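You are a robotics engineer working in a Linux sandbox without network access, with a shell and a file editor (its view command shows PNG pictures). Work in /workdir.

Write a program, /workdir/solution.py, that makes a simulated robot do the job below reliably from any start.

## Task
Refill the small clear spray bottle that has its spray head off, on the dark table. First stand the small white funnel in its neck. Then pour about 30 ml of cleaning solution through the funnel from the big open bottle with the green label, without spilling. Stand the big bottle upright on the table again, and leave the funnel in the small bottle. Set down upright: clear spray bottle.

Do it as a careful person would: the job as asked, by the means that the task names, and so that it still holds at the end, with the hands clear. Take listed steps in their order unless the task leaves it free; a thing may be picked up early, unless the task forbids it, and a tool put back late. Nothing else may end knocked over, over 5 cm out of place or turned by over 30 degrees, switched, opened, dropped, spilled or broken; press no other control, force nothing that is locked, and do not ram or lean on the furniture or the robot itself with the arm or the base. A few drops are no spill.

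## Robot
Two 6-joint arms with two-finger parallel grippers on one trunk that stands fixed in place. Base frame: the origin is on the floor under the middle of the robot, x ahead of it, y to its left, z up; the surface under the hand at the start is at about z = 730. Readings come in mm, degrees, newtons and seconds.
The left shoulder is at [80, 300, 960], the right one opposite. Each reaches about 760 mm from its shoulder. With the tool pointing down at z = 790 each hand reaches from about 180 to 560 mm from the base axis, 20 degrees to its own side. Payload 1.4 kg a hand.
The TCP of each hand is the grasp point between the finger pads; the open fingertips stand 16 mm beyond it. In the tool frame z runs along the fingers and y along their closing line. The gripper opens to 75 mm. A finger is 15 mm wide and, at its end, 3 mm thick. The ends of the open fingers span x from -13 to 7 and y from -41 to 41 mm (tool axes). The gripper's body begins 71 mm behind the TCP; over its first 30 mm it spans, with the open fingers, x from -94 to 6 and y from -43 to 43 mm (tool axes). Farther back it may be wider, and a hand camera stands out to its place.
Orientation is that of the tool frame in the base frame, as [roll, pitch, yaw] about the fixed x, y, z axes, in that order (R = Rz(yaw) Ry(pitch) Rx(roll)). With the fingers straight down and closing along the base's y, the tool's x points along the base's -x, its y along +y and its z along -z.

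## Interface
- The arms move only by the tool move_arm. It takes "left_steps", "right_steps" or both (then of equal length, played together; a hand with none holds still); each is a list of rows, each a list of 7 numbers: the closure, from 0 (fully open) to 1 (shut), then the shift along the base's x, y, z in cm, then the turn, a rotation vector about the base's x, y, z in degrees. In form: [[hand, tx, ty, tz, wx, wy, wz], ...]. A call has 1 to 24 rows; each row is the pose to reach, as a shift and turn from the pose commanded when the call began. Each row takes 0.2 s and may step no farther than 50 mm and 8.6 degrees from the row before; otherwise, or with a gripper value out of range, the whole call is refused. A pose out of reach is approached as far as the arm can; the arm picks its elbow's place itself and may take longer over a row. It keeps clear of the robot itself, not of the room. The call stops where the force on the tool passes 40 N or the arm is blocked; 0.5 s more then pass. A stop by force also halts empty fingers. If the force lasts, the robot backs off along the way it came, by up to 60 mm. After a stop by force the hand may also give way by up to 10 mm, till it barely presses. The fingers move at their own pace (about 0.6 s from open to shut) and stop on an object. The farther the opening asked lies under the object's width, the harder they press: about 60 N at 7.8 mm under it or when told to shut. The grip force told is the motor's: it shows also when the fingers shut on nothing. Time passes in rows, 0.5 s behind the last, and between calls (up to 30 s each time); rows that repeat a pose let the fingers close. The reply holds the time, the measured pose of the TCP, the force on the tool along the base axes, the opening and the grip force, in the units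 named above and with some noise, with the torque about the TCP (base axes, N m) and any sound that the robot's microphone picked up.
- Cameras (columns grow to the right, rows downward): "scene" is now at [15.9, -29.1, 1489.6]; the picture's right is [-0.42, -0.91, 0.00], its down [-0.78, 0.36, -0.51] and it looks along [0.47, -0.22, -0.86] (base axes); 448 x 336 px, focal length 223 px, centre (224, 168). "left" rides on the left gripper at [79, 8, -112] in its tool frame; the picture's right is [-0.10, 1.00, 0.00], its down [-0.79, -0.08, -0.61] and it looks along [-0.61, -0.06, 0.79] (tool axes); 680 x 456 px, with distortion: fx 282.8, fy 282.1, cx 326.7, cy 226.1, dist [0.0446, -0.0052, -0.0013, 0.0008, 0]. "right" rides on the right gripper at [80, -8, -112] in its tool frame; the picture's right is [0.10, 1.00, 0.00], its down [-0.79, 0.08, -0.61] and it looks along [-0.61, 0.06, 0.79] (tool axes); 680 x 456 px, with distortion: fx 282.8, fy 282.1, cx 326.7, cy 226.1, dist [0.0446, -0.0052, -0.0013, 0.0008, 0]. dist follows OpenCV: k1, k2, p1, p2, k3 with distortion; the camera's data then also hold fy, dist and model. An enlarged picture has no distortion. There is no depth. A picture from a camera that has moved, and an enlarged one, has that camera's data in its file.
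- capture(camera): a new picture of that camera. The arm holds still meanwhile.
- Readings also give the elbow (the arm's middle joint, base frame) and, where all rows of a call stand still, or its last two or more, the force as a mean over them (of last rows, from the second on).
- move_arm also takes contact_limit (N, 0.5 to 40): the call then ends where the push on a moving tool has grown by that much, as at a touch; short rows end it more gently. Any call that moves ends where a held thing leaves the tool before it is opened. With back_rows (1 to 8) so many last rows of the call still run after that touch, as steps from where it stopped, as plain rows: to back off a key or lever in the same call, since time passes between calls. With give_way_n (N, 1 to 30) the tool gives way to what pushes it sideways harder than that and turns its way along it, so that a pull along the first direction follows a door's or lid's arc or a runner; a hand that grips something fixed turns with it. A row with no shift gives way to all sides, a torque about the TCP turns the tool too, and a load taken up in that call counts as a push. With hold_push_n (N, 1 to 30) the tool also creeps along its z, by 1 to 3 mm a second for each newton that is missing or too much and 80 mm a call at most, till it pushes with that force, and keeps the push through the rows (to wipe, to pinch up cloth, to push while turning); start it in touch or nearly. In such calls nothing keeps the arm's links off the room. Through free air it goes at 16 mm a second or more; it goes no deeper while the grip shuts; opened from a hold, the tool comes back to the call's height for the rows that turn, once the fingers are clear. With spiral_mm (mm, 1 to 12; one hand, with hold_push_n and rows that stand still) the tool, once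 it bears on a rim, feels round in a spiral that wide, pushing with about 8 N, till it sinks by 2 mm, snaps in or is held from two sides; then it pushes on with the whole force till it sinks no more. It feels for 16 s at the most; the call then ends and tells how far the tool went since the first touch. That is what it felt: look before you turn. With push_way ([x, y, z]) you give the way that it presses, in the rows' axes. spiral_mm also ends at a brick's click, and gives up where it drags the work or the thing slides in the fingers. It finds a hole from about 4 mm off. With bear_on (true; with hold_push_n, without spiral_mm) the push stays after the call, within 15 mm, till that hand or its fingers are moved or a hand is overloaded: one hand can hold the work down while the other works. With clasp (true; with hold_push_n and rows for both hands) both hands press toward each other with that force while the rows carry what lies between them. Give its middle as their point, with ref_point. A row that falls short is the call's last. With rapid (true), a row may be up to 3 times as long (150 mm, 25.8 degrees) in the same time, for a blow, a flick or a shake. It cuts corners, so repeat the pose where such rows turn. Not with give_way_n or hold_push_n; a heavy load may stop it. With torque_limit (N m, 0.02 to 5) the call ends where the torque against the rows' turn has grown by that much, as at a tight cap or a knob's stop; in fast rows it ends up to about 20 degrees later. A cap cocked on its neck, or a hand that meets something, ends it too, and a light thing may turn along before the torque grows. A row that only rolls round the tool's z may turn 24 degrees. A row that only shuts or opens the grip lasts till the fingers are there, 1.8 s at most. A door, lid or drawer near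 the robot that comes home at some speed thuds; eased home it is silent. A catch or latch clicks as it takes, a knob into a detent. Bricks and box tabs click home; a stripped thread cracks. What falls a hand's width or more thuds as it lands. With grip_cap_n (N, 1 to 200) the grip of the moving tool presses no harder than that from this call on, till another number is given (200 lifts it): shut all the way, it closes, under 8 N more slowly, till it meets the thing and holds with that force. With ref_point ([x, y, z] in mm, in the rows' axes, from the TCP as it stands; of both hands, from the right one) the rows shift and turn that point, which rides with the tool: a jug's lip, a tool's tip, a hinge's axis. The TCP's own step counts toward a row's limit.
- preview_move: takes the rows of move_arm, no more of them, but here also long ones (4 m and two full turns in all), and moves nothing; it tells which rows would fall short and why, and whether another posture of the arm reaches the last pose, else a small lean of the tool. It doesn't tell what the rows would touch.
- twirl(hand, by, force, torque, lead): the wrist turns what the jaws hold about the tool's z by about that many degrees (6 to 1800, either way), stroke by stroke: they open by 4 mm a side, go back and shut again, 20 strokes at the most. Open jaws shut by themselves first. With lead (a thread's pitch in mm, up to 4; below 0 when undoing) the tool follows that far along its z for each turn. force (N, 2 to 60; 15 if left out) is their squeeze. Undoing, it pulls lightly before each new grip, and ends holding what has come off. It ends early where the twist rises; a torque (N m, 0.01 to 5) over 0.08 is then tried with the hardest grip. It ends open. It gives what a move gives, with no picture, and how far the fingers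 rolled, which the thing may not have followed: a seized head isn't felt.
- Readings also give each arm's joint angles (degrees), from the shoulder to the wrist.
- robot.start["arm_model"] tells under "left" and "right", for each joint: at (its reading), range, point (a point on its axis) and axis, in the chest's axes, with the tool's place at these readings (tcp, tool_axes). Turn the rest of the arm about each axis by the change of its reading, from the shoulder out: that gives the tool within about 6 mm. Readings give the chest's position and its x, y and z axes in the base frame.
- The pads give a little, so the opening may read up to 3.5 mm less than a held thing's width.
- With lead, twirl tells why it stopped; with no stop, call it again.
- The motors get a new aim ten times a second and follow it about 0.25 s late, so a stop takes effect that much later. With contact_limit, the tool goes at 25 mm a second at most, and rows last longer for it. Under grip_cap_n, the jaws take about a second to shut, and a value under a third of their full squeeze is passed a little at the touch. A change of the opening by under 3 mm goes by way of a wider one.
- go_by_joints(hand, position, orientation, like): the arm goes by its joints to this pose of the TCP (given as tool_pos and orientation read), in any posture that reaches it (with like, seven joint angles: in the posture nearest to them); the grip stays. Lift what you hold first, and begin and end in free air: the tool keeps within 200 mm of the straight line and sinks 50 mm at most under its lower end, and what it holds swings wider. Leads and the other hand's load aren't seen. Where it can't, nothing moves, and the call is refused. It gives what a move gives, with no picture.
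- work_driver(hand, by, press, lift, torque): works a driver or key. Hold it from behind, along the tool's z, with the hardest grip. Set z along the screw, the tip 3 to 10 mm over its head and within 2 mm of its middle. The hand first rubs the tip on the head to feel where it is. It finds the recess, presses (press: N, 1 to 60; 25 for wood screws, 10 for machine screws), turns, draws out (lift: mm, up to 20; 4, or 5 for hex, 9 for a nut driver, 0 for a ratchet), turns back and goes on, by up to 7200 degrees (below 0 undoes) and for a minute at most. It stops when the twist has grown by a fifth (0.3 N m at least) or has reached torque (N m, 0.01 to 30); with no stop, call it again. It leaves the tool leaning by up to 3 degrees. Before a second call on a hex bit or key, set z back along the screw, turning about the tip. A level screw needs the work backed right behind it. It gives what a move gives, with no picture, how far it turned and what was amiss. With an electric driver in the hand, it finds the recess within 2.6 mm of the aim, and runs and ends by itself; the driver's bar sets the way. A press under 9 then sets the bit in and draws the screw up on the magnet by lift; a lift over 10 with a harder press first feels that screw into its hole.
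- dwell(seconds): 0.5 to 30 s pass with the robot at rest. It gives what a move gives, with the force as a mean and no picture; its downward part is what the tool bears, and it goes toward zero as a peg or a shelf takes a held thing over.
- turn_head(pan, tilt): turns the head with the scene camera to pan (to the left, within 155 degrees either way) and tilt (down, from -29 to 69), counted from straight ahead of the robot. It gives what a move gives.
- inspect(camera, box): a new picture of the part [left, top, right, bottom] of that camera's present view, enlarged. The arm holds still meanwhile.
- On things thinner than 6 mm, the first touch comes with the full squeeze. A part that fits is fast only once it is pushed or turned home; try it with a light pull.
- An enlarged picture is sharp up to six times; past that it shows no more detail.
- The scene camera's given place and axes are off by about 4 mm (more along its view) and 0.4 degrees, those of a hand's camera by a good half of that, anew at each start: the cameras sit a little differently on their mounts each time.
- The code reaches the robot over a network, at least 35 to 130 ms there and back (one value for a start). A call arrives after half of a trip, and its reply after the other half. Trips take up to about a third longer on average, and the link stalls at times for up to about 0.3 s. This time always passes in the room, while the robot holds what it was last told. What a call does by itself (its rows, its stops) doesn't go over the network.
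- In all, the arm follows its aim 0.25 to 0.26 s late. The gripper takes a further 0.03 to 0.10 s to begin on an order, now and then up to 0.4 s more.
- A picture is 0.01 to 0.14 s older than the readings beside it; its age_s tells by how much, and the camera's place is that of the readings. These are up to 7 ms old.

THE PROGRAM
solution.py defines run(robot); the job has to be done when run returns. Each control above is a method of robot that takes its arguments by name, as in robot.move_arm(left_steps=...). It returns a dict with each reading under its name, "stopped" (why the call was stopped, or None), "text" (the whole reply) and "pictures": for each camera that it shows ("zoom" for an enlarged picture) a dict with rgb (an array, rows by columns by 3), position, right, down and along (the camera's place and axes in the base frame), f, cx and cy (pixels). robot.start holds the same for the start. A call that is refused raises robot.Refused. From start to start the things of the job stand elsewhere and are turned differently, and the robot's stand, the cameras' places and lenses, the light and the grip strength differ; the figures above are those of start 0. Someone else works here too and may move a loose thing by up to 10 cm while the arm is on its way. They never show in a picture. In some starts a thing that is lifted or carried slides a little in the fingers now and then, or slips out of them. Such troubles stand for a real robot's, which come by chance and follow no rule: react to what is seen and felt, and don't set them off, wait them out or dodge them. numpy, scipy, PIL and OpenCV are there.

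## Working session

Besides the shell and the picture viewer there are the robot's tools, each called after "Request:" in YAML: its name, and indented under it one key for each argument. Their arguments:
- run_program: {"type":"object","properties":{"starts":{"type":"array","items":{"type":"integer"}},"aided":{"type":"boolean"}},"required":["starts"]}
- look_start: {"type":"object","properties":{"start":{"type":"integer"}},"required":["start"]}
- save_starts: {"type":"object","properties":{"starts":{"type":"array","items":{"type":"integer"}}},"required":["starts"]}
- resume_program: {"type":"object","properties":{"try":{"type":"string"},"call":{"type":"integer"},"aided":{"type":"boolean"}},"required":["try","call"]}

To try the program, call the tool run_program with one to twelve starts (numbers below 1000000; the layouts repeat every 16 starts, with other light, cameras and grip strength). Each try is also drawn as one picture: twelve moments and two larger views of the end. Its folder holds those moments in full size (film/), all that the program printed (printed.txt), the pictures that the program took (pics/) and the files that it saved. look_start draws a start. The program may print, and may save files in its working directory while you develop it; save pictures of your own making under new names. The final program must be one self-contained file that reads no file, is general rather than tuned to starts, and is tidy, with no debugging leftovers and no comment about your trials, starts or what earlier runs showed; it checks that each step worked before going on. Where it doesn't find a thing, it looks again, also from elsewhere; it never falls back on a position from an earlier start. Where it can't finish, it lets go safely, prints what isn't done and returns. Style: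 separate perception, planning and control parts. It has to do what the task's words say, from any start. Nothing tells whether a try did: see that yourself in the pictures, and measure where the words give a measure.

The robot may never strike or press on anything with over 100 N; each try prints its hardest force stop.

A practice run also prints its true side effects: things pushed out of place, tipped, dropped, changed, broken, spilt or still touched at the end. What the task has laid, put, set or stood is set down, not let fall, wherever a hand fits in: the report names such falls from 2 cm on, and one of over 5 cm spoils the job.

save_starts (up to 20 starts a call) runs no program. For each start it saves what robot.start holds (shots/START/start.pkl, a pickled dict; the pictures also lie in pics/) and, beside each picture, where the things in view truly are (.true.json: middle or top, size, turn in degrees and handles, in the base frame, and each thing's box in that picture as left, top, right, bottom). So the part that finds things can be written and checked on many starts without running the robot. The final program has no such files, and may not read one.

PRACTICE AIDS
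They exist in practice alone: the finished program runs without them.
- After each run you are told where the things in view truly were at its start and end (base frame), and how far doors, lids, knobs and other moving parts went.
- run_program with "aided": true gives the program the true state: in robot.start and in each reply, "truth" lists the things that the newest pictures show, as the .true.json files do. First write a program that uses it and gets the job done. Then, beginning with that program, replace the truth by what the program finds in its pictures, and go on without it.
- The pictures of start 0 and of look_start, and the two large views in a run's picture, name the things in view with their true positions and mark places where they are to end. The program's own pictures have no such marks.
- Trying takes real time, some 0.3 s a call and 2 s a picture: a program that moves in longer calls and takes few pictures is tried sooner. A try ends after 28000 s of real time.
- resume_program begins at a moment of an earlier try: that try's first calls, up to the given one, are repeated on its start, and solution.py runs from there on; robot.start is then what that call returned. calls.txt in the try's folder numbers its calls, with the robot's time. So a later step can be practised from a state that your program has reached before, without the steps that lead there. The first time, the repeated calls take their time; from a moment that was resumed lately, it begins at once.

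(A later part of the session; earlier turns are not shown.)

```bash
cd /workdir && cat src/a_head.py src/b_fit.py
```

```text
"""Stand the funnel in the open spray bottle and pour 30 ml of solution through it.

Units are millimetres and degrees; places are in the robot's base frame.
The file has four parts: perception, planning, control and the job itself.
"""
from dataclasses import dataclass, replace

import cv2
import numpy as np
from scipy import ndimage
from scipy.spatial import cKDTree
from scipy.spatial.transform import Rotation

TABLE_Z = 730.0
UP = np.array([0.0, 0.0, 1.0])


def unit(v):
    v = np.asarray(v, float)
    return v / np.maximum(np.linalg.norm(v, axis=-1, keepdims=True), 1e-9)


def turn(vector):
    """Rotation matrix of a rotation vector."""
    return Rotation.from_rotvec(np.asarray(vector, float), degrees=True).as_matrix()


def turn_vector(matrix):
    return Rotation.from_matrix(matrix).as_rotvec(degrees=True)


def turn_between(a, b):
    """Rotation vector of the shortest turn that takes direction a to direction b."""
    return unit(np.cross(a, b)) * angle_between(a, b)


def angle_between(a, b):
    return float(np.degrees(np.arctan2(np.linalg.norm(np.cross(a, b)), np.dot(a, b))))


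def heading(yaw):
    return np.array([np.cos(np.radians(yaw)), np.sin(np.radians(yaw)), 0.0])


def yaw_of(v):
    return float(np.degrees(np.arctan2(v[1], v[0])))


def across(axis):
    """Two unit vectors square to an axis and to each other."""
    first = unit(np.cross(axis, np.eye(3)[np.argmin(np.abs(axis))]))
    return first, np.cross(axis, first)


@dataclass
class Pose:
    """A rigid frame: its origin and its axes (columns)."""
    p: np.ndarray
    R: np.ndarray

    def out(self, local):
        return np.asarray(local, float) @ self.R.T + self.p

    def into(self, point):
        return (np.asarray(point, float) - self.p) @ self.R

    def shifted(self, shift):
        return Pose(self.p + shift, self.R)

    def turned(self, vector, about):
        R = turn(vector)
        return Pose(about + R @ (self.p - about), R @ self.R)

    def toward(self, other, part):
        return Pose(self.p + part * (other.p - self.p), turn(part * turn_vector(other.R @ self.R.T)) @ self.R)


@dataclass
class Place:
    """Where a round thing is: the middle of its foot and the way of its axis."""
    foot: np.ndarray
    axis: np.ndarray

    def at(self, height):
        return self.foot + height * self.axis

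    def out_of(self, frame):
        return Place(frame.out(self.foot), frame.R @ self.axis)

    def into(self, frame):
        return Place(frame.into(self.foot), self.axis @ frame.R)


def standing(xy):
    return Place(np.array([xy[0], xy[1], TABLE_Z]), UP)


def tool_axes(yaw, pitch):
    """Axes of a tool that heads along yaw and points down by pitch, its fingers level."""
    return turn([0, 0, yaw]) @ turn([0, pitch - 90, 0]) @ np.diag([-1.0, 1.0, -1.0])


# ======================================================================================
# Perception
# ======================================================================================

class View:
    """An enlarged (and so undistorted) picture with its camera."""

    def __init__(self, picture):
        self.rgb = np.asarray(picture["rgb"], np.float32)
        self.size = self.rgb.shape[1::-1]
        axes = np.array([picture["right"], picture["down"], picture["along"]], float).T
        self.frame = Pose(np.array(picture["position"], float), Rotation.from_matrix(axes).as_matrix())
        self.f = float(picture["f"])
        self.centre = np.array([picture["cx"], picture["cy"]], float) - 0.5
        self.hidden = np.zeros(self.rgb.shape[:2], np.uint8)
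        self._tones = {}

    def project(self, points):
        local = self.frame.into(points)
        return self.centre + self.f * local[..., :2] / np.maximum(local[..., 2:], 1.0)

    def ray(self, pixels):
        flat = (np.asarray(pixels, float) - self.centre) / self.f
        return unit(np.concatenate([flat, np.ones_like(flat[..., :1])], -1) @ self.frame.R.T)

    def on_level(self, pixels, z):
        ray = self.ray(pixels)
        return self.frame.p + ray * ((z - self.frame.p[2]) / np.minimum(ray[..., 2:], -1e-3))

    def scale(self, point):
        """Pixels to the millimetre at a point."""
        return self.f / max(self.frame.into(point)[2], 1.0)

    def hide(self, points, margin=0.0):
        """Marks the hull of some points as covered by something else."""
        local = self.frame.into(points)
        points = points[local[:, 2] > 15]
        if len(points) > 2:
            hull = cv2.convexHull(np.clip(self.project(points), -2e4, 2e4).astype(np.int32))
            cv2.fillConvexPoly(self.hidden, hull, 1)
            width = int(2 * margin * self.scale(points.mean(0)))
            if width > 0:
                cv2.polylines(self.hidden, [hull], True, 1, width)

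    def hide_balls(self, centres, radii):
        for centre, radius in zip(centres, radii):
            way = centre - self.frame.p
            if self.frame.into(centre)[2] > radius + 15:
                self.hide(circle(centre, unit(way), radius, 16))

    def sees(self, pixels, border=2):
        inside = np.all((pixels >= border) & (pixels <= np.array(self.size) - 1 - border), -1)
        return inside & (sample(self.hidden, pixels, cv2.INTER_NEAREST) == 0)

    def tones(self, blur):
        """Log brightness and the green-to-red tint, in which the table is lowest."""
        if blur not in self._tones:
            logs = np.log(cv2.GaussianBlur(self.rgb, (0, 0), blur) + 12)
            self._tones[blur] = np.dstack([logs @ np.float32([0.25, 0.65, 0.1]), logs[..., 1] - logs[..., 0]])
        return self._tones[blur]


def joined(tiles, overview):
    """One view from rows of views that lie edge to edge, each brought to the overview's exposure."""
    def exposed(tile):
        low, high = np.round(overview.project(tile.frame.p + tile.ray([(0, 0), tile.size]) * 1000)).astype(int).clip(0)
        return tile.rgb * np.median(overview.rgb[low[1]:high[1], low[0]:high[0]] + 1, (0, 1)) / np.median(tile.rgb + 1, (0, 1))

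    view = tiles[0][0]
    view.rgb = np.vstack([np.hstack([exposed(tile) for tile in row]) for row in tiles]).astype(np.float32)
    view.size, view.hidden = view.rgb.shape[1::-1], np.zeros(view.rgb.shape[:2], np.uint8)
    return view


def sample(image, pixels, method=cv2.INTER_LINEAR):
    """Values of an image at an array of pixel places."""
    flat = np.asarray(pixels, np.float32).reshape(-1, 2)
    padded = np.pad(flat, ((0, 1024 - len(flat) % 1024), (0, 0))).reshape(-1, 1024, 2)
    values = cv2.remap(image, padded, None, method, borderMode=cv2.BORDER_REPLICATE)
    return values.reshape(-1, *image.shape[2:])[:len(flat)].reshape(np.shape(pixels)[:-1] + image.shape[2:])


def circle(centre, axis, radius, count):
    first, second = across(axis)
    angles = np.linspace(0, 2 * np.pi, count, endpoint=False)[:, None]
    return centre + radius * (np.cos(angles) * first + np.sin(angles) * second)


def bottle_profile(radius, heel, shoulder, neck_radius, neck_foot):
    """(radius, height) along a bottle's body: round heel, straight wall, round shoulder."""
    angles = np.radians(np.linspace(0, 90, 9))
    foot = np.c_[radius - heel + heel * np.sin(angles), heel - heel * np.cos(angles)][::2]
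    top = np.c_[neck_radius + (radius - neck_radius) * np.cos(angles), shoulder + (neck_foot - shoulder) * np.sin(angles)]
    return np.vstack([foot, top])


class Shape:
    """A round thing as convex parts from its foot up; seen from above, a part hides those below it.

    A part is a profile of (radius, height) and the rings that show on it.
    A ring with a radius below zero is lighter outside than inside.
    """

    def __init__(self, name, *parts):
        self.name = name
        self.parts = [(np.array(profile, float), rings) for profile, rings in parts]
        self.profile = np.vstack([profile for profile, _ in self.parts])
        self.radius, self.height = self.profile.max(0)

    def surface(self, place, profile=None, count=12):
        profile = self.profile if profile is None else np.asarray(profile, float)
        spokes = circle(0, place.axis, 1, count)
        return (place.foot + profile[:, None, :1] * spokes + profile[:, None, 1:] * place.axis).reshape(-1, 3)

    def loop(self, view, place, profile):
        """The closed border of a convex piece in a view, as points and as pixels."""
        points = self.surface(place, profile, 72)
        pixels = view.project(points)
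        hull = cv2.convexHull(pixels.astype(np.float32), returnPoints=False)[:, 0]
        return points[np.r_[hull, hull[0]]], pixels[np.r_[hull, hull[0]]]

    def outline(self, view, place, count=160):
        """Points of the edges that the thing shows in a view, with their outward normals there."""
        borders = [self.loop(view, place, profile) for profile, _ in self.parts]
        loops = [(index, None, *border) for index, border in enumerate(borders)]
        loops += [(index, ring, *self.loop(view, place, [ring])) for index, (_, rings) in enumerate(self.parts) for ring in rings]
        step = sum(np.linalg.norm(np.diff(loop[3], axis=0), axis=1).sum() for loop in loops) / count
        margin = 0.5 * view.scale(place.foot)
        all_points, all_normals = [], []
        for index, ring, points, pixels in loops:
            sides = np.diff(pixels, axis=0)
            run = np.r_[0, np.cumsum(np.linalg.norm(sides, axis=1))]
            marks = np.arange(0, run[-1], max(step, 1e-3))
            side = np.searchsorted(run, marks, "right") - 1
            part = ((marks - run[side]) / np.maximum(run[side + 1] - run[side], 1e-9))[:, None]
            spots = points[side] * (1 - part) + points[side + 1] * part
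            normals = unit(sides[side][:, ::-1] * [1, -1]) * (np.sign(ring[0]) if ring else 1)
            keep = np.abs(depth_inside(borders[index][1], view.project(spots))) > (margin if ring else -1)
            for _, border in borders[index + 1:]:
                keep &= depth_inside(border, view.project(spots)) < -margin
            all_points.append(spots[keep])
            all_normals.append(normals[keep])
        return np.vstack(all_points), np.vstack(all_normals)

    def hide(self, view, place, margin=1.0):
        for profile, _ in self.parts:
            view.hide(self.surface(place, profile, 24), margin)


def depth_inside(border, points):
    """How far flat points lie inside a closed convex border (below zero outside)."""
    normals = unit(np.diff(border, axis=0)[:, ::-1] * [1, -1])
    return np.min(np.sum(border[:-1] * normals, 1) - points @ normals.T, axis=-1)


SEAT = 68.0  # height of the funnel's tip in the spray bottle
SMALL_BODY = (bottle_profile(19.15, 5, 68, 8.7, 80), [(18.2, 1.2), (-14.9, 1.0)])
CONE = np.array([(5.8, 24), (25.7, 53.2), (26.15, 60)])

FUNNEL = Shape("funnel", ([(5.2, 0), (5.8, 24)], []), (CONE, [(26.3, 60)]))
SMALL = Shape("spray bottle", SMALL_BODY, ([(9.9, 80.7), (9.1, 91.5), (8.7, 94)], []))
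READY = Shape("spray bottle with the funnel", SMALL_BODY, (CONE + [0, SEAT], [(26.3, 60 + SEAT)]))
BIG = Shape("solution bottle", (bottle_profile(32, 5.7, 118.2, 10.5, 139.5), []), ([(11.9, 140.5), (11, 153), (10.35, 155.5)], []))
CAPPED = Shape("capped bottle", (bottle_profile(16, 3, 69, 8.5, 78), [(15, 1.5)]), ([(10.5, 80), (10.5, 93), (5.5, 113)], []))


class Fingertips:
    """The outer edges of both fingers as the hand's own camera sees them, to be fitted like a shape."""

    name, height = "fingertips", 0.0
    EDGE = [(1.7, 16.0), (2.7, 14.6), (3.5, 11.8), (5.0, 3.2), (7.4, -10.0)]

    def __init__(self, tool, opening):
        edge = np.array(self.EDGE)
        marks = np.interp(np.arange(30), [0, 4, 8, 18, 29], np.arange(5))
        y, z = (np.interp(marks, np.arange(5), column) for column in edge.T)
        self.points = np.vstack([tool.out(np.c_[np.full(30, 5.0), side * (opening / 2 + y), z]) for side in (-1, 1)])
        self.place = Place(self.points.mean(0), UP)

    def outline(self, view, place, count=None):
        points = self.points + place.foot - self.place.foot
        edges = view.project(points).reshape(2, -1, 2)
        normals = unit(np.gradient(edges, axis=1)[..., ::-1] * [1, -1])
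        inward = np.sign(np.sum(normals[:, -1] * (edges[::-1, -1] - edges[:, -1]), 1))
        return points, (normals * inward[:, None, None]).reshape(-1, 2)


def edge_strength(slope, blur):
    """How much a change of tones, per pixel outward, looks like a thing's border: 0 to 1."""
    bright, tint = -slope[..., 0] * blur, -slope[..., 1] * blur
    step = np.maximum(bright, -0.5 * bright) + 1.5 * np.clip(tint, -0.005, 0.03)
    step = np.maximum(step, 0)
    return step ** 2 / (step ** 2 + 0.045 ** 2), step


EDGE_WAYS = np.array([heading(yaw)[:2] for yaw in range(0, 360, 20)], np.float32)
UNSEEN = 0.3


def edge_maps(view, shrink, spread):
    """For each way that a border may face, how much each pixel of a shrunk view looks like one."""
    tones = cv2.resize(view.tones(0.8 / shrink), None, fx=shrink, fy=shrink, interpolation=cv2.INTER_AREA)
    slopes = np.stack(np.gradient(tones, axis=(1, 0)), -1)
    free = cv2.resize(view.hidden, tones.shape[1::-1], interpolation=cv2.INTER_NEAREST) == 0
    maps = [cv2.dilate(edge_strength(slopes @ way, 1.0)[0], np.ones((spread, spread))) for way in EDGE_WAYS]
    return np.where(free, maps, np.float32(UNSEEN))


def search(view, shape, guess, reach, distances=(1.0,)):
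    """Slides a thing's outline over a view, up to reach from a guess. Returns the best place."""
    middle = guess.at(shape.height / 2)
    shrink = min(1.0, 1.1 / view.scale(middle))
    span = int(reach * view.scale(middle) * shrink) + 1
    maps = np.pad(edge_maps(view, shrink, 2), ((0, 0), (2 * span,) * 2, (2 * span,) * 2), constant_values=UNSEEN)
    best = (-1.0, guess)
    for distance in distances:
        place = Place(guess.foot + (distance - 1) * (middle - view.frame.p), guess.axis)
        points, normals = shape.outline(view, place, 110)
        pixels = np.round((view.project(points) + 0.5) * shrink).astype(int) + span
        total = np.zeros((2 * span + 1, 2 * span + 1), np.float32)
        for (u, v), way in zip(pixels, np.argmax(normals @ EDGE_WAYS.T, 1)):
            window = maps[way, max(v, 0):v + 2 * span + 1, max(u, 0):u + 2 * span + 1]
            total += window if window.shape == total.shape and min(u, v) >= 0 else UNSEEN
        v, u = np.unravel_index(np.argmax(total), total.shape)
        if total[v, u] / len(points) > best[0]:
            shift = np.array([u - span, v - span, 0]) / shrink / view.scale(place.at(shape.height / 2))
            best = (total[v, u] / len(points), Place(place.foot + view.frame.R @ shift, guess.axis))
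    return best[1]


@dataclass
class Sighting:
    """A fitted place, the share of the outline in sight and the share of that found as edges."""
    place: Place
    seen: float
    match: float

    @property
    def good(self):
        return self.seen > 0.25 and self.match > 0.6


def locate(view, shape, guess, reach):
    """Finds a thing that lies within reach of a guess and leans a few degrees from it at most."""
    count = int(reach / np.linalg.norm(guess.at(shape.height / 2) - view.frame.p) / 0.035)
    start = search(view, shape, guess, reach, 1 + 0.03 * np.arange(-count, count + 1))
    sightings = [fit(view, shape, start, guess, max(reach / 2, 5), 4, loose) for loose in (2.0, 5.0)]
    return max(sightings, key=lambda sighting: sighting.match)


def fit(view, shape, start, prior, shift_sd, tilt_sd, loose=2.5):
    """Moves a thing's outline from start onto the edges of a view, held weakly to a prior place."""
    place = start
    stiffness = 1 / np.r_[np.broadcast_to(shift_sd, 3), np.radians([tilt_sd] * 3)] ** 2
    scale = view.scale(start.at(shape.height / 2))
    seen = match = 0.0
    for width in np.r_[np.geomspace(max(loose * scale, 1.5), 1.0, 9), 0.8, 0.8]:
        points, normals = shape.outline(view, place)
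        pixels = view.project(points)
        keep = view.sees(pixels)
        seen = keep.mean()
        if keep.sum() < 15:
            return Sighting(place, seen, 0.0)
        points, normals, pixels = points[keep], normals[keep], pixels[keep]
        offsets, strength = edges_along(view, pixels, normals, width)
        likely = strength * np.exp(-0.5 * (offsets / width) ** 2)
        chosen = np.argmax(likely, 1)[:, None]
        miss = np.take_along_axis(offsets, chosen, 1)[:, 0]
        weight = np.take_along_axis(likely, chosen, 1)[:, 0]
        match = float(np.mean(np.max(np.minimum(2 * strength, 1) * (np.abs(offsets) < max(1.0, 0.35 * scale)), 1)))
        local = view.frame.into(points)
        pull = np.c_[normals, -np.sum(normals * local[:, :2], 1) / local[:, 2]] * (view.f / local[:, 2:])
        pull = pull @ view.frame.R.T
        middle = place.at(shape.height / 2)
        jacobian = np.c_[pull, np.cross(points - middle, pull)]
        weight = weight / (1.5 * width) ** 2
        back = np.r_[prior.at(shape.height / 2) - middle, np.cross(place.axis, prior.axis)]
        step = np.linalg.solve((jacobian.T * weight) @ jacobian + np.diag(stiffness),
                               jacobian.T @ (weight * miss) + stiffness * back)
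        axis = turn(np.degrees(step[3:])) @ place.axis
        place = Place(middle + step[:3] - axis * shape.height / 2, axis)
    return Sighting(place, float(seen), match)


def edges_along(view, pixels, normals, width):
    """Edges on lines through pixels along normals: their offsets and strengths (0 between edges)."""
    blur = 0.8 if width < 3 else 1.6
    steps = np.arange(-np.ceil(2.5 * width) - 2, np.ceil(2.5 * width) + 3)
    sideways = normals[:, ::-1] * [1, -1]
    lines = pixels[:, None] + steps[:, None] * normals[:, None]
    tones = sum(sample(view.tones(blur), lines + side * sideways[:, None]) for side in (-1.5, 0, 1.5)) / 3
    strength, step = edge_strength(np.gradient(tones, axis=1), blur + 0.4)
    step = step * np.exp(tones[..., 0])
    before, here, after = step[:, :-2], step[:, 1:-1], step[:, 2:]
    peak = (here >= before) & (here > after) & view.sees(lines[:, 1:-1], 0)
    offsets = steps[1:-1] + np.clip(0.5 * (before - after) / np.minimum(before - 2 * here + after, -1e-9), -0.5, 0.5)
    return offsets, strength[:, 1:-1] * peak
```

```bash
cd /workdir && cat src/c_survey.py src/d_kin.py
```

```text
def closed_hull(points):
    hull = cv2.approxPolyDP(cv2.convexHull(np.asarray(points, np.float32)), 6.0, True)
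    hull = cv2.convexHull(hull)[:, 0].astype(float)
    return np.vstack([hull, hull[:1]])


def table_outline(overview):
    """The closed border (x, y) of the dark table top as far as it shows."""
    bright = overview.tones(1.0)[..., 0]
    free = overview.hidden == 0
    dark_level, light_level = np.percentile(bright[free], [12, 92])
    dark = ndimage.binary_opening((bright < 0.62 * dark_level + 0.38 * light_level) & free, iterations=3)
    labels, _ = ndimage.label(dark)
    rows, columns = np.nonzero(labels == 1 + np.argmax(np.bincount(labels[dark], minlength=2)[1:]))
    return closed_hull(overview.on_level(np.c_[columns, rows], TABLE_Z)[:, :2])


def scan_table(view, maps, shape, spots, count):
    """The best few places for a thing that stands on the table near some spots, 40 mm apart."""
    steps = np.arange(-20, 20, 2.5)
    shifts = np.stack(np.meshgrid(steps, steps, [0.0]), -1).reshape(-1, 3)
    found = []
    for spot in spots:
        points, normals = shape.outline(view, standing(spot), 80)
        pixels = np.round(view.project(points + shifts[:, None])).astype(int)
        u, v = np.clip(pixels, 0, np.array(view.size) - 1).transpose(2, 0, 1)
        scores = maps[np.argmax(normals @ EDGE_WAYS.T, 1), v, u].mean(1)
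        found.append((scores.max(), spot + shifts[np.argmax(scores), :2]))
    best = []
    for _, spot in sorted(found, key=lambda pair: -pair[0]):
        if len(best) < count and all(np.linalg.norm(spot - other.foot[:2]) > 15 for other in best):
            best.append(standing(spot))
    return best


def standing_things(view, spots, shapes):
    """(shape, place) of what stands near some spots. The best matches are taken first and hide what is behind them."""
    maps = edge_maps(view, 1.0, 3)
    rows, columns = np.nonzero(maps.max(0)[::4, ::4] > 0.75)
    edges = view.on_level(4 * np.c_[columns, rows], TABLE_Z + 40)[:, :2]
    spots = [spot for spot in spots if np.sum(np.linalg.norm(edges - spot, axis=1) < 55) > 3]
    trials = [(shape, fit(view, shape, place, place, [5, 5, 2], 1.0, 2.0))
              for shape in shapes for place in scan_table(view, maps, shape, spots, 6 if shape is CAPPED else 3)]
    things, robot_hides = [], view.hidden
    for shape, first in sorted(trials, key=lambda trial: -trial[1].match * min(trial[1].seen + 0.3, 1)):
        foot, view.hidden = first.place.foot, robot_hides.copy()
        taken = any(np.linalg.norm(place.foot - foot) < 28 or other is shape is not CAPPED for other, place in things)
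        if taken or first.match < 0.5:
            continue
        for other, place in things:
            if np.linalg.norm(place.foot - view.frame.p) < np.linalg.norm(foot - view.frame.p):
                other.hide(view, place, 2.0)
        sighting = fit(view, shape, first.place, first.place, [5, 5, 2], 1.0, 1.0)
        if sighting.seen > 0.45 and sighting.good:
            things.append((shape, sighting.place))
    for shape, place in things:
        shape.hide(view, place, 2.0)
    return [(shape, standing(place.foot)) for shape, place in things]


def litter(view, table):
    """Spots (x, y) where something light or coloured lies on the table."""
    tones = view.tones(1.5)[::3, ::3]
    plain = ndimage.median_filter(tones[::4, ::4], (13, 13, 1))
    odd = tones - cv2.resize(plain, tones.shape[1::-1])
    rows, columns = np.nonzero(((odd[..., 0] > 0.7) | (np.abs(odd[..., 1]) > 0.3)) & (view.hidden[::3, ::3] == 0))
    spots = view.on_level(3 * np.c_[columns, rows], TABLE_Z + 12)[:, :2]
    cells, counts = np.unique(np.round(spots[depth_inside(table, spots) > 12] / 14), axis=0, return_counts=True)
    return 14 * cells[counts > 3]


@dataclass
class Scene:
    """The table's border, what stands on it as (shape, place), and spots of low litter."""
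    table: np.ndarray
    things: list
    litter: np.ndarray

    def place_of(self, shape):
        return next((place for other, place in self.things if other is shape), None)

    def without(self, *shapes):
        return Scene(self.table, [thing for thing in self.things if thing[0] not in shapes], self.litter)

    def including(self, shape, place):
        return Scene(self.table, self.without(shape).things + [(shape, place)], self.litter)


def read_scene(view, table, shapes):
    """What a large view shows on the table."""
    spots = np.stack(np.meshgrid(np.arange(130, 950, 40.0), np.arange(-900, 901, 40.0)), -1).reshape(-1, 2)
    in_view = view.sees(view.project(np.c_[spots, np.full(len(spots), TABLE_Z + 40)]))
    things = standing_things(view, spots[in_view & (depth_inside(table, spots) > -60)], (*shapes, CAPPED))
    return Scene(table, things, litter(view, table))


# ======================================================================================
# Planning
# ======================================================================================

JOINTS = [0, 1, 3, 4, 5, 6]
FULL_OPENING = 75.0
LITTER_HEIGHT = 28.0
BEAM = (np.array([-75.0, -415.0, 820.0]), np.array([157.0, 415.0, 892.0]))
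MAST = np.array([[-35.0, 0.0, z, 45.0] for z in range(900, 1500, 60)])

# A finger from its tip to its root: z, lowest x and thickness in the tool frame.
FINGER = np.array([[16, -7, 3], [4, -14, 5], [-10, -28, 8], [-24, -44, 13], [-40, -66, 19], [-54, -97, 24], [-70, -97, 24]], float)
FINGER_EDGE = 6.0


def hand_balls(opening):
    """Balls (x, y, z, radius) that cover the hand in the tool frame, the fingers first."""
    balls = []
    for z, low, thickness in (FINGER[1:] + FINGER[:-1]) / 2:
        radius = max(thickness / 2, 4) + 1.5
        for x in np.linspace(low + radius, FINGER_EDGE - radius, int((FINGER_EDGE - low) / radius / 1.8) + 1):
            balls += [(x, side * (opening + thickness) / 2, z, radius) for side in (-1, 1)]
    balls += [(x, y, -82, 16) for x in (-83, -58, -33, -8) for y in (-30, 0, 30)]
    balls += [(-44, 0, -112, 31), (-44, 0, -140, 31), (-44, 0, -165, 36), (86, 0, -120, 26)]
    balls += [(x, 0, -120, 12) for x in (0, 20, 40, 60)]
    return np.array(balls, float)


def finger_hulls(opening):
    """Convex pieces of the fingers and of the gripper's front, in the tool frame."""
    hulls = [np.array([[x, y, z] for x in (-97, 6) for y in (-62, 62) for z in (-66, -92)], float)]
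    for side in (-1, 1):
        for pair in zip(FINGER, FINGER[1:]):
            hulls.append(np.array([[x, side * (opening / 2 + y), z]
                                   for z, low, thickness in pair for x in (low, FINGER_EDGE) for y in (0, thickness)]))
    return hulls


def thing_balls(shape, place):
    """Balls that cover a round thing."""
    balls = []
    for part, _ in shape.parts:
        low, high = part[0, 1], part[-1, 1]
        for height in np.linspace(low + 4, high - 4, int((high - low) / 18) + 2):
            radius = np.interp(height, part[:, 1], part[:, 0])
            ring = shape.surface(place, [(radius - 5, height)], 8) if radius > 11 else [place.at(height)]
            balls += [(*point, 6 if radius > 11 else radius) for point in ring]
    return np.array(balls)


class Arm:
    """Kinematics of one arm; every method takes many postures at once."""

    def __init__(self, start, side):
        self.side, model = side, start["arm_model"][side]
        chest = Pose(np.array(start["chest position"], float), np.array(start["chest axes"], float).T)
        self.zero = np.array(model["at"], float)[JOINTS]
        self.limits = np.array(model["range"], float)[JOINTS]
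        self.pivots = chest.out(model["point"])[JOINTS]
        self.axes = unit(np.array(model["axis"], float)[JOINTS] @ chest.R.T)
        self.tool = Pose(chest.out(model["tcp"]), Rotation.from_matrix(chest.R @ np.array(model["tool_axes"]).T).as_matrix())
        self.base = self.pivots[0]

    def chain(self, joints):
        """The tool's origins and axes, and each joint's pivot and axis."""
        joints = np.atleast_2d(joints)
        R, shift = np.tile(np.eye(3), (len(joints), 1, 1)), np.zeros((len(joints), 3))
        pivots, axes = [], []
        for pivot, axis, angle in zip(self.pivots, self.axes, (joints - self.zero).T):
            pivots.append(R @ pivot + shift)
            axes.append(R @ axis)
            R = R @ turn(angle[:, None] * axis)
            shift = pivots[-1] - R @ pivot
        return R @ self.tool.p + shift, R @ self.tool.R, np.stack(pivots, 1), np.stack(axes, 1)

    def poses(self, joints):
        return [Pose(p, R) for p, R in zip(*self.chain(joints)[:2])]

    def solve(self, poses, seed=None):
        """Joint angles for poses, and whether each pose is reached."""
        want_p, want_R = np.array([pose.p for pose in poses]), np.array([pose.R for pose in poses])
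        joints = np.tile([0.0, 20.0, 100.0, 20.0, 90.0, 0.0] if seed is None else seed, (len(poses), 1))
        if seed is None:
            way = want_p + want_R @ [-44, 0, -165] - self.base
            joints[:, 0] = np.degrees(np.arctan2(way[:, 1], way[:, 0])) * self.axes[0, 2]
        miss = np.full(len(poses), np.inf)
        for _ in range(30):
            busy = miss > 0.01
            if not busy.any():
                break
            p, R, pivots, axes = self.chain(joints[busy])
            error = np.c_[want_p[busy] - p, 200 * np.radians(turn_vector(want_R[busy] @ R.transpose(0, 2, 1)))]
            miss[busy] = np.linalg.norm(error, axis=1)
            slopes = np.concatenate([np.cross(axes, p[:, None] - pivots), 200 * axes], 2)
            step = np.degrees(np.linalg.solve(slopes @ slopes.transpose(0, 2, 1) + 25 * np.eye(6), slopes @ error[..., None])[..., 0])
            step /= np.maximum(np.abs(step).max(1, keepdims=True) / 25, 1)
            joints[busy] = np.clip(joints[busy] + step, *self.limits.T)
        return joints, miss < 0.5

    def leeway(self, joints):
        """Degrees left to the nearest joint limit, stretched elbow or straight wrist."""
        limits = self.limits + [[0, 0], [0, 0], [22, 0], [0, 0], [15, -15], [0, 0]]
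        return np.minimum(joints - limits[:, 0], limits[:, 1] - joints).min(-1)

    def balls(self, joints, tool_balls):
        """Centres and radii of balls that cover the hand, what it holds and the arm's links."""
        p, R, pivots, axes = self.chain(joints)
        wrist = p + R @ [-44, 0, -165]
        outward = unit(np.cross(axes[:, 3], pivots[:, 3] - wrist))
        outward *= np.sign(np.sum(outward * (pivots[:, 4] - wrist), 1))[:, None]
        links = [wrist + 35 * outward, wrist + 65 * outward]
        links += [pivots[:, 3] + part * (pivots[:, 2] - pivots[:, 3]) for part in np.linspace(0, 1, 6)]
        links += [pivots[:, 2] + part * (pivots[:, 1] - pivots[:, 2]) for part in (0.2, 0.4, 0.6)]
        centres = np.concatenate([p[:, None] + tool_balls[:, :3] @ R.transpose(0, 2, 1), np.stack(links, 1)], 1)
        return centres, np.r_[tool_balls[:, 3], 38, 38, 40, 38, 38, 38, 42, 48, 42, 36, 36]

    def body(self, joints, tool_balls):
        """The balls (x, y, z, radius) of all the postures together, without the small ones."""
        centres, radii = self.balls(joints, tool_balls[(tool_balls[:, 3] > 10) | (tool_balls[:, 2] > 0)])
        return np.c_[centres.reshape(-1, 3), np.tile(radii, len(centres))]

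    def gap_to_upper_arm(self, joints, points):
        pivots = self.chain(joints)[2]
        shoulder, bone = pivots[:, None, 1], pivots[:, None, 2] - pivots[:, None, 1]
        part = np.clip(np.sum((points - shoulder) * bone, -1) / np.sum(bone ** 2, -1), 0, 1)
        return np.minimum(np.linalg.norm(points - shoulder - part[..., None] * bone, axis=-1) - 40,
                          np.linalg.norm(points - self.base, axis=-1) - 65)


def room_border(table, robot_balls):
    """Where walls can't be: over the table, a little round it, and where the robot already is."""
    ring = circle(0, UP, 1, 12)[:, :2]
    beam = [(x, y) for x in (BEAM[0][0], BEAM[1][0]) for y in (BEAM[0][1], BEAM[1][1])]
    robot = robot_balls[:, None, :2] + (robot_balls[:, None, 3:] + 40) * ring
    return closed_hull(np.vstack([(table[:, None] + 70 * ring).reshape(-1, 2), beam, robot.reshape(-1, 2)]))


def gap_to_cylinder(side, over):
    return np.hypot(np.maximum(side, 0), np.maximum(over, 0)) + np.minimum(np.maximum(side, over), 0)


def gap_to_things(things, points):
    gap = np.full(points.shape[:-1], 999.0)
    for shape, place in things:
        side = np.linalg.norm(points[..., :2] - place.foot[:2], axis=-1) - shape.radius
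        gap = np.minimum(gap, gap_to_cylinder(side, points[..., 2] - place.foot[2] - shape.height))
    return gap


def gap_to_balls(balls, points):
    squares = np.sum(points ** 2, -1)[..., None] - 2 * points @ balls[:, :3].T + np.sum(balls[:, :3] ** 2, 1)
    return (np.sqrt(np.maximum(squares, 0)) - balls[:, 3]).min(-1)


@dataclass
class Space:
    """One arm, the balls that ride on its tool, and all that it has to keep clear of.

    The held thing may meet the table and the thing named as target.
    """
    arm: Arm
    scene: Scene
    room: np.ndarray
    other_arm: np.ndarray
    hand: np.ndarray
    held: np.ndarray = None
    target: Shape = None

    def gap_to_surroundings(self, scene, points):
        gap = np.linalg.norm(np.maximum(np.maximum(BEAM[0] - points, points - BEAM[1]), 0), axis=-1)
        gap = np.minimum(gap, np.minimum(depth_inside(self.room, points[..., :2]), gap_to_things(scene.things, points)))
        gap = np.minimum(gap, gap_to_balls(np.vstack([MAST, self.other_arm + [0, 0, 0, 10]]), points))
        low = points[..., 2] < TABLE_Z + 110
        if low.any() and len(scene.litter):
            side = cKDTree(scene.litter).query(points[low][:, :2])[0] - 8
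            gap[low] = np.minimum(gap[low], gap_to_cylinder(side, points[low][:, 2] - TABLE_Z - LITTER_HEIGHT))
        return gap

    def gap(self, joints):
        """The least clearance in each posture."""
        held = np.zeros((0, 4)) if self.held is None else self.held
        centres, radii = self.arm.balls(joints, np.vstack([held, self.hand]))
        load, links = centres[:, :len(held)], centres[:, len(held):]
        gaps = np.c_[self.gap_to_surroundings(self.scene.without(self.target), load),
                     np.minimum(self.gap_to_surroundings(self.scene, links), links[..., 2] - TABLE_Z)]
        riders = len(held) + len(self.hand)
        gaps[:, :riders] = np.minimum(gaps[:, :riders], self.arm.gap_to_upper_arm(joints, centres[:, :riders]))
        return (gaps - radii).min(1)

    def rate(self, courses):
        """For each course of poses its least clearance, or less where a joint is near its end; and the postures."""
        joints, reached = self.arm.solve([pose for course in courses for pose in course])
        room = np.where(reached, 2.5 * self.arm.leeway(joints), -99).reshape(len(courses), -1).min(1)
        joints = joints.reshape(len(courses), -1, 6)
        for index in np.flatnonzero(room > 0):
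            room[index] = min(room[index], self.gap(joints[index]).min())
        return room, joints


def straight(arm, poses, seed=None, step=15.0):
    """Joint angles along straight lines through poses, or None where the arm can't follow them."""
    dense = [poses[0]]
    for first, second in zip(poses, poses[1:]):
        length = max(np.linalg.norm(second.p - first.p), 3 * np.linalg.norm(turn_vector(second.R @ first.R.T)))
        dense += [first.toward(second, part) for part in np.linspace(0, 1, int(length / step) + 2)[1:]]
    joints, reached = arm.solve(dense, seed)
    return joints if reached.all() and np.abs(np.diff(joints, axis=0)).max() < 25 else None


def joint_line(first, second):
    return np.linspace(first, second, int(np.abs(second - first).max() / 2.5) + 2)
```

```bash
cd /workdir && cat src/e_plan.py src/f_ctl.py
```

```text
ROOMY = 28.0  # clearance beyond which more is no better
YAWS = np.arange(-180, 180, 15)


def park_pose(side):
    return Pose(np.array([225.0, 295.0 if side == "left" else -295.0, 1090.0]), tool_axes(0, 60))


def upright_frame(place, height=0.0):
    return Pose(place.at(height), turn(turn_between(UP, place.axis)))


def route(space, start, goal, level_axis=None):
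    """A path of joint angles to a goal posture; a tool's axis given as level_axis stays well above level."""
    arm = space.arm
    first, last = arm.poses([start, goal])
    hub = arm.solve([park_pose(arm.side)])[0][0]
    paths = [joint_line(start, goal), straight(arm, [first, last], start)]
    for rises in ((60, 60), (0, 70), (70, 0), (130, 130)):
        up = straight(arm, [first, first.shifted(rises[0] * UP)], start)
        down = straight(arm, [last, last.shifted(rises[1] * UP)], goal)
        if up is not None and down is not None:
            paths.append(np.vstack([up, joint_line(up[-1], down[-1]), down[::-1]]))
            paths.append(np.vstack([up, joint_line(up[-1], hub), joint_line(hub, down[-1]), down[::-1]]))
    paths.append(np.vstack([joint_line(start, hub), joint_line(hub, goal)]))
    ends = space.gap(np.array([start, goal]))
    best = (-np.inf, None)
    for path in paths:
        if path is None or np.abs(path[-1] - goal).max() > 1 or arm.leeway(path).min() < min(arm.leeway(path[[0, -1]]).min(), 5) - 1:
            continue
        p, R = arm.chain(path)[:2]
        if level_axis is not None and (R @ level_axis)[:, 2].min() < np.cos(np.radians(68)):
            continue
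        run = np.r_[0, np.cumsum(np.linalg.norm(np.diff(p, axis=0), axis=1))]
        wanted = np.minimum(np.minimum(ends[0] + 0.15 * run, ends[1] + 0.15 * (run[-1] - run)), ROOMY + 10)
        gaps = space.gap(path)
        score = np.min(gaps - wanted) - 0.01 * run[-1]
        if gaps.min() > min(ends.min() - 3, 10) and score > best[0]:
            best = (score, path)
    return best[1]


def sight_gap(scene, eye, place, heights):
    """How clear the view of a thing is, in front of it and behind it, where the dark table should be."""
    targets = np.array([place.at(height) for height in heights])
    ends = eye + (targets - eye) * ((eye[2] - TABLE_Z) / np.maximum(eye[2] - targets[:, 2:], 10))
    front = gap_to_things(scene.things, np.linspace(eye, targets, 24)).min() - 20
    behind = min(gap_to_things(scene.things, np.linspace(targets, ends, 12)).min() - 20, depth_inside(scene.table, ends[:, :2]).min() - 20)
    if len(scene.litter):
        behind = min(behind, 0.5 * (cKDTree(scene.litter).query(np.linspace(targets, ends, 12)[6:, :, :2])[0].min() - 28))
    return min(front, 0) + 0.25 * np.clip(behind, -30, 0)


@dataclass
class Grip:
    """How a hand takes a standing thing: its heading and pitch, the height on the thing and the place on the pads."""
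    yaw: float
    pitch: float
    height: float
    pad: tuple

    def pose(self, place):
        frame = upright_frame(place, self.height)
        R = frame.R @ tool_axes(self.yaw, self.pitch)
        return Pose(frame.p - R @ self.pad, R)

    def held(self):
        return standing((0, 0)).into(self.pose(standing((0, 0))))


@dataclass
class Choice:
    """A rated way to do a step, with the posture in which it begins."""
    score: float
    how: object
    posture: np.ndarray


def ranked(options, room, joints, liking):
    """The options that leave room enough, the best first."""
    choices = [Choice(min(gap, ROOMY) + liking(option), option, postures[0])
               for option, gap, postures in zip(options, room, joints) if gap > 6]
    return sorted(choices, key=lambda choice: -choice.score)


def best_pair(firsts, seconds, fits):
    """The two choices that fit together and whose weaker one is strongest."""
    pairs = [(first, second) for first in firsts for second in seconds if fits(first.how, second.how)]
    return max(pairs, key=lambda pair: pair_score(*pair), default=None)


def pair_score(first, second):
    return min(first.score, second.score) + 0.2 * (first.score + second.score)


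def swing(arm, place, yaw):
    """By how much a heading differs from the way that the arm points to a place."""
    return abs((yaw - yaw_of(place.foot - arm.base) + 180) % 360 - 180)


# ---- The funnel ----

FUNNEL_RISES = (110.0, 55.0, 0.0)


def funnel_grips(pitches=(70, 60, 80)):
    return [Grip(yaw, pitch, 57.0, (-4, 0, 0)) for pitch in pitches for yaw in YAWS]


def plan_funnel_pick(space, eye):
    scene, funnel = space.scene.without(FUNNEL), space.scene.place_of(FUNNEL)
    grips = funnel_grips()
    courses = [[grip.pose(funnel).shifted(rise * UP) for rise in FUNNEL_RISES] for grip in grips]
    return ranked(grips, *replace(space, scene=scene).rate(courses), lambda grip: (
        sight_gap(scene, grip.pose(funnel).out(eye), funnel, (10, 57))
        - 0.4 * abs(grip.pitch - 70) - 0.04 * swing(space.arm, funnel, grip.yaw)))


def plan_funnel_seating(space, eye, pitches=(70, 60, 80)):
    scene, small = space.scene.without(FUNNEL, SMALL), space.scene.place_of(SMALL)
    grips = funnel_grips(pitches)
    tips = [Place(small.at(height), small.axis) for height in (SMALL.height + 45, SEAT)]
    courses = [[grip.pose(tip) for tip in tips] for grip in grips]
    return ranked(grips, *replace(space, scene=scene).rate(courses), lambda grip: (
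        sight_gap(scene, grip.pose(tips[0]).out(eye), small, (10, 50, 94))
        - 0.4 * abs(grip.pitch - 70) - 0.04 * swing(space.arm, small, grip.yaw)))


# ---- The big bottle ----

BIG_HOLDS = ((25, 78), (33, 74), (18, 88), (12, 96))  # the hand's pitch, and its height on the bottle
BIG_BACK, BIG_RISE = 55.0, 120.0
LIP_RADIUS = 10.4


def big_approach(grip, place, back, rise=0.0):
    pose = grip.pose(place)
    return pose.shifted(rise * UP - back * pose.R[:, 2])


def plan_big_pick(space, eye):
    scene, big = space.scene.without(BIG), space.scene.place_of(BIG)
    grips = [Grip(yaw, pitch, height, (-3, 0, 2)) for pitch, height in BIG_HOLDS for yaw in np.arange(-180, 180, 7.5)]
    steps = ((BIG_BACK, BIG_RISE), (BIG_BACK, 50), (BIG_BACK, 0), (25, 0), (0, 0), (0, BIG_RISE))
    courses = [[big_approach(grip, big, *step) for step in steps] for grip in grips]
    return ranked(grips, *replace(space, scene=scene).rate(courses),
                  lambda grip: -0.3 * abs(grip.pitch - 27) - 0.05 * swing(space.arm, big, grip.yaw))


@dataclass
class Pour:
    """The way that the bottle tips, and by how much that differs from the heading of the hand on it."""
    yaw: float
    skew: float
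    pitch: float

    TILTS = (55, 65, 74, 90)
    HEIGHTS = (80, 50, 27, 24)  # of the lip over the funnel's rim
    SHORT = (20, 13, 10, 10)  # of the lip before the funnel's middle

    def pose(self, held, rim, tilt, shift=(0, 0, 0)):
        """The tool's pose for a tilt; rim is the funnel's upright frame, shift is (onward, left, up)."""
        ahead = unit(UP - held.axis[2] * held.axis)
        side = turn(self.skew * held.axis) @ ahead
        in_tool = np.c_[side, np.cross(held.axis, side), held.axis]
        way = rim.R @ turn(self.yaw * UP)
        R = way @ turn([0, tilt, 0]) @ in_tool.T
        lip = np.array([-np.interp(tilt, self.TILTS, self.SHORT), 0, np.interp(tilt, self.TILTS, self.HEIGHTS)])
        return Pose(rim.p + way @ (lip + shift) - R @ (held.at(BIG.height) + LIP_RADIUS * side), R)

    def peek(self, held, rim):
        """A pose near the pour from which the hand's camera sees past the bottle to the funnel."""
        return self.pose(held, rim, 64, (45, 1.3 * self.skew - 118 * np.sign(self.skew), 28))

    def course(self, held, rim):
        return [self.peek(held, rim)] + [self.pose(held, rim, tilt) for tilt in (64, 74, 87)]


def plan_pours(space, eye, pitch, held):
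    ready = space.scene.place_of(READY)
    rim = upright_frame(ready, READY.height)
    pours = [Pour(yaw, skew, pitch) for skew in (-45, -30, -15, 15, 30, 45) for yaw in YAWS]
    space = replace(space, scene=space.scene.without(BIG), held=thing_balls(BIG, held), target=READY)
    return ranked(pours, *space.rate([pour.course(held, rim) for pour in pours]), lambda pour: (
        0.5 * sight_gap(space.scene.without(READY), pour.peek(held, rim).out(eye), ready, (10, 60)) - 0.1 * abs(abs(pour.skew) - 30)))


def plan_lookout(space, eye, load):
    """Poses from which the free hand's camera sees the liquid rise; load holds the big bottle's balls."""
    scene, ready = space.scene.without(BIG), space.scene.place_of(READY)
    middle = ready.at(40)
    views = [(yaw, dip, distance, over) for yaw in YAWS for dip in (20, 28, 36) for distance in (270, 340, 420, 520) for over in (24, 42)]
    eyes = np.array([middle - distance * tool_axes(yaw, dip)[:, 2] for yaw, dip, distance, _ in views])
    lines = np.linspace(eyes[:, None], [ready.at(height) for height in (5, 40, 75)], 24)
    free = gap_to_balls(np.vstack([load, space.other_arm]), lines).min((0, 2)) - 22
    near = np.linalg.norm(eyes - space.arm.base, axis=1) < 720
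    options = []
    for (yaw, dip, distance, over), point, gap in zip(*(np.array(column)[near & (free > 0)] for column in (views, eyes, free))):
        R = tool_axes(yaw, dip + over)
        liking = 0.5 * min(gap, 12) - 0.02 * distance - 0.4 * dip - 0.1 * over
        options.append((Pose(point - R @ eye, R), liking, point))
    if not options:
        return []
    choices = ranked(options, *replace(space, scene=scene).rate([[option[0]] for option in options]),
                     lambda option: option[1] + 15 + sight_gap(scene.without(READY), option[2], ready, (10, 50)))
    return [choice for choice in choices if space.gap(choice.posture[None])[0] > 18]


# ======================================================================================
# Control
# ======================================================================================

class Trouble(Exception):
    """A step didn't work out."""


# How far each joint's command has to lead before friction lets the joint move,
# and how far the joint gives to a torque (degrees to the newton metre).
FRICTION_LEAD = np.array([0.19, 0.48, 0.38, 0.30, 0.24, 0.21])
COMPLIANCE = np.array([0.8, 0.8, 0.8, 7.3, 7.3, 7.3])


class Camera:
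    """Takes enlarged pictures of a place; frame() tells where the camera is."""

    def __init__(self, rig, name):
        picture = rig.robot.start["pictures"][name]
        self.rig, self.name, self.lens = rig, name, View(picture)
        self.bend = picture.get("dist", [0.0])[0]

    def frame(self):
        return self.lens.frame

    def pixels(self, points):
        local = self.frame().into(points)
        flat = local[:, :2] / np.maximum(local[:, 2:], 1.0)
        return self.lens.centre + self.lens.f * flat * (1 + self.bend * np.minimum(np.sum(flat ** 2, 1, keepdims=True), 3))

    def picture(self, box):
        box = [int(round(edge)) for edge in box]
        return self.placed(View(self.rig.robot.inspect(camera=self.name, box=box)["pictures"]["zoom"]))

    def zoom(self, points=None, margin=0.0):
        """A picture of some points and a margin round them, or of the whole view."""
        size = np.array(self.lens.size, float)
        middle, half = size / 2, size / 2
        if points is not None:
            pixels = self.pixels(points)
            low, high = np.clip(pixels.min(0), 0, size), np.clip(pixels.max(0), 0, size)
            margin *= self.lens.f / max(self.frame().into(points.mean(0))[2], 60)
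            half = size * np.clip(((high - low + 2 * margin) / size).max(), 1 / 6, 1) / 2
            middle = np.clip((low + high) / 2, half, size - half)
        return self.rig.masked(self.picture((*(middle - half), *(middle + half))), self.name)

    def panorama(self, points):
        """One large picture of some points, joined from pictures enlarged four times."""
        size = np.array(self.lens.size)
        tile, pixels = size // 4, np.clip(self.pixels(points), 0, size)
        counts = np.clip(np.ceil(np.ptp(pixels, axis=0) / tile), 1, 4).astype(int)
        corner = np.clip((pixels.min(0) + pixels.max(0) - counts * tile) // 2, 0, size - counts * tile)
        corners = [[corner + tile * (column, row) for column in range(counts[0])] for row in range(counts[1])]
        return self.rig.masked(joined([[self.picture((*low, *(low + tile))) for low in row] for row in corners]), self.name)

    def placed(self, view):
        self.lens.frame = view.frame
        return view


class HandCamera(Camera):
    def __init__(self, rig, hand):
        super().__init__(rig, hand.side)
        self.hand = hand
        self.mount = Pose(hand.pose.into(self.lens.frame.p), hand.pose.R.T @ self.lens.frame.R)

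    def frame(self):
        return Pose(self.hand.pose.out(self.mount.p), self.hand.pose.R @ self.mount.R)

    def placed(self, view):
        view.frame = self.frame()
        return view

    def calibrate(self):
        """Corrects the camera's place on the hand by where it sees the fingertips."""
        tips = Fingertips(self.hand.pose, self.hand.opening)
        view = self.zoom(tips.points, 12)
        view.hidden[:] = 0
        sighting = fit(view, tips, search(view, tips, tips.place, 7), tips.place, 2.0, 0.001, loose=1.5)
        if sighting.match > 0.6:
            self.mount = self.mount.shifted((tips.place.foot - sighting.place.foot) @ self.hand.pose.R)
        return sighting.match > 0.6


class Hand:
    """One arm and its gripper. Commands lead each joint by its friction and by its sag under a load."""

    def __init__(self, rig, side):
        self.rig, self.side = rig, side
        self.arm = Arm(rig.robot.start, side)
        self.read(rig.robot.start)
        self.aim, self.command = self.pose, self.joints
        self.leads = np.array([-FRICTION_LEAD, FRICTION_LEAD])
        self.closure = 0.0
        self.held, self.weight = None, 0.0
        self.camera = HandCamera(rig, self)

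    def read(self, reply):
        self.pose = Pose(np.array(reply[f"{self.side}_tool_pos"], float),
                         Rotation.from_euler("xyz", reply[f"{self.side}_orientation"], degrees=True).as_matrix())
        rounded = np.array(reply[f"{self.side}_joint angles"], float)[JOINTS]
        self.joints = self.arm.solve([self.pose], rounded)[0][0]
        self.opening = float(reply[f"{self.side}_opening"])
        self.grip_force = float(reply[f"{self.side}_grip_force"])
        self.force = np.array(reply[f"{self.side}_wrist_force"], float)

    def send(self, poses, closures=None, **options):
        """Plays one row for each pose. Returns why the call stopped, or None."""
        closures = [self.closure] * len(poses) if closures is None else closures
        rows = [[float(value) for value in (closure, *(pose.p - self.aim.p) / 10, *turn_vector(pose.R @ self.aim.R.T))]
                for pose, closure in zip(poses, closures)]
        reply = self.rig.take(self.rig.robot.move_arm(**{f"{self.side}_steps": rows}, **options))
        self.closure = closures[-1]
        stop = reply["stopped"] or ("out of reach" if "out of reach" in reply["text"] else None)
        if stop:
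            self.aim, self.command = self.pose, self.joints
        else:
            self.aim = poses[-1]
        return stop

    def sag(self, path):
        """How far the held thing's weight bends each joint in some postures."""
        if not self.weight:
            return np.zeros_like(path)
        p, R, pivots, axes = self.arm.chain(path)
        lever = (p + R @ self.held[1].at(0.35 * self.held[0].height))[:, None] - pivots
        return COMPLIANCE * np.sum(np.cross(lever / 1000, -self.weight * UP) * axes, -1)

    def play(self, path, learn=True):
        """One call through a few postures. With learn, the leads are corrected by how it ended."""
        start, anchor, way, commands = self.joints, self.joints, np.zeros(6), [self.command]
        for joints, sag in zip(path, self.sag(path)):
            moving = np.abs(joints - anchor) > 0.06
            way, anchor = np.where(moving, np.sign(joints - anchor), way), np.where(moving, joints, anchor)
            led = np.clip(anchor + np.where(way > 0, self.leads[1], self.leads[0]) - sag, *(self.arm.limits + [0.3, -0.3]).T)
            commands.append(np.where(way != 0, led, commands[-1]))
        stop = self.send(self.arm.poses(commands[1:]))
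        lag = anchor - self.joints
        if stop or np.abs(lag).max() > 5:
            self.aim, self.command = (self.pose, self.joints) if stop else (self.aim, commands[-1])
            raise Trouble(f"the {self.side} arm was held up: {stop or 'it lags behind'}")
        self.command = commands[-1]
        if learn:
            concerned = np.array([way < 0, way > 0]) | (np.abs(anchor - start) > 3)
            self.leads += np.where(concerned & (np.abs(lag) > 0.08), np.clip(0.6 * lag, -1.0, 1.0), 0)

    def follow(self, path, speed=150.0, learn=True):
        """Goes along a path of joint angles, easing in and out; speed is the hand's, in mm/s."""
        path = np.vstack([self.joints, path])
        p, R = self.arm.chain(path)[:2]
        steps = np.maximum(np.linalg.norm(np.diff(p, axis=0), axis=1),
                           6 * np.linalg.norm(turn_vector(R[1:] @ R[:-1].transpose(0, 2, 1)), axis=1))
        run = np.r_[0, np.cumsum(np.maximum(steps, 2.5 * np.abs(np.diff(path, axis=0)).max(1)) + 1e-6)]
        rows = run[-1] / (0.2 * min(speed, 170))
        calls = int(rows / 18) + 1
        count = min(int(np.ceil(1.2 * rows / calls)) + 1, 24)
        pace = np.minimum(np.minimum(np.arange(count) + 1, count - np.arange(count) - 0.5), 3.0)
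        for call in range(calls):
            marks = (call + np.cumsum(pace) / pace.sum()) * run[-1] / calls
            self.play(np.array([np.interp(marks, run, column) for column in path.T]).T, learn)

    def go(self, pose, speed=60.0, within=None, learn=True):
        """Goes straight to a pose; with within, corrects till the tool is that near to it."""
        for _ in range(4):
            path = straight(self.arm, [self.pose, pose], self.joints)
            if path is None:
                raise Trouble(f"the {self.side} arm can't reach {np.round(pose.p)}")
            self.follow(path[1:], speed, learn)
            if within is None or np.linalg.norm(self.pose.p - pose.p) < within:
                break

    def set_opening(self, opening, rows=2, force=None):
        closures = np.linspace(self.closure, np.clip(1 - opening / FULL_OPENING, 0, 1), rows + 1)[1:]
        options = {} if force is None else {"grip_cap_n": force}
        return self.send([self.aim] * rows, list(closures), **options)

    def tool_balls(self):
        return hand_balls(self.opening)

    def held_balls(self):
        return None if self.held is None else thing_balls(*self.held)


class Rig:
    """The robot: two hands and the head's camera."""

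    def __init__(self, robot):
        self.robot = robot
        self.hands = {side: Hand(self, side) for side in ("left", "right")}
        self.head = Camera(self, "scene")

    def take(self, reply):
        for hand in self.hands.values():
            hand.read(reply)
        return reply

    def other(self, hand):
        return self.hands["left" if hand.side == "right" else "right"]

    def turn_head(self, pan, tilt):
        self.take(self.robot.turn_head(pan=float(pan), tilt=float(tilt)))
        return self.head.zoom()

    def masked(self, view, camera):
        """Marks what the robot itself hides in a view."""
        view.hide(np.array([[x, y, z] for x, y, z in np.stack(np.meshgrid(*np.transpose(BEAM)), -1).reshape(-1, 3)]))
        for hand in self.hands.values():
            margin = 1.5 if camera == hand.side else 6.0
            for hull in finger_hulls(hand.opening):
                view.hide(hand.pose.out(hull), margin)
            if camera != hand.side:
                centres, radii = hand.arm.balls(hand.joints, hand.tool_balls())
                view.hide_balls(centres[0][radii > 11.9], radii[radii > 11.9] + margin)
        return view
```

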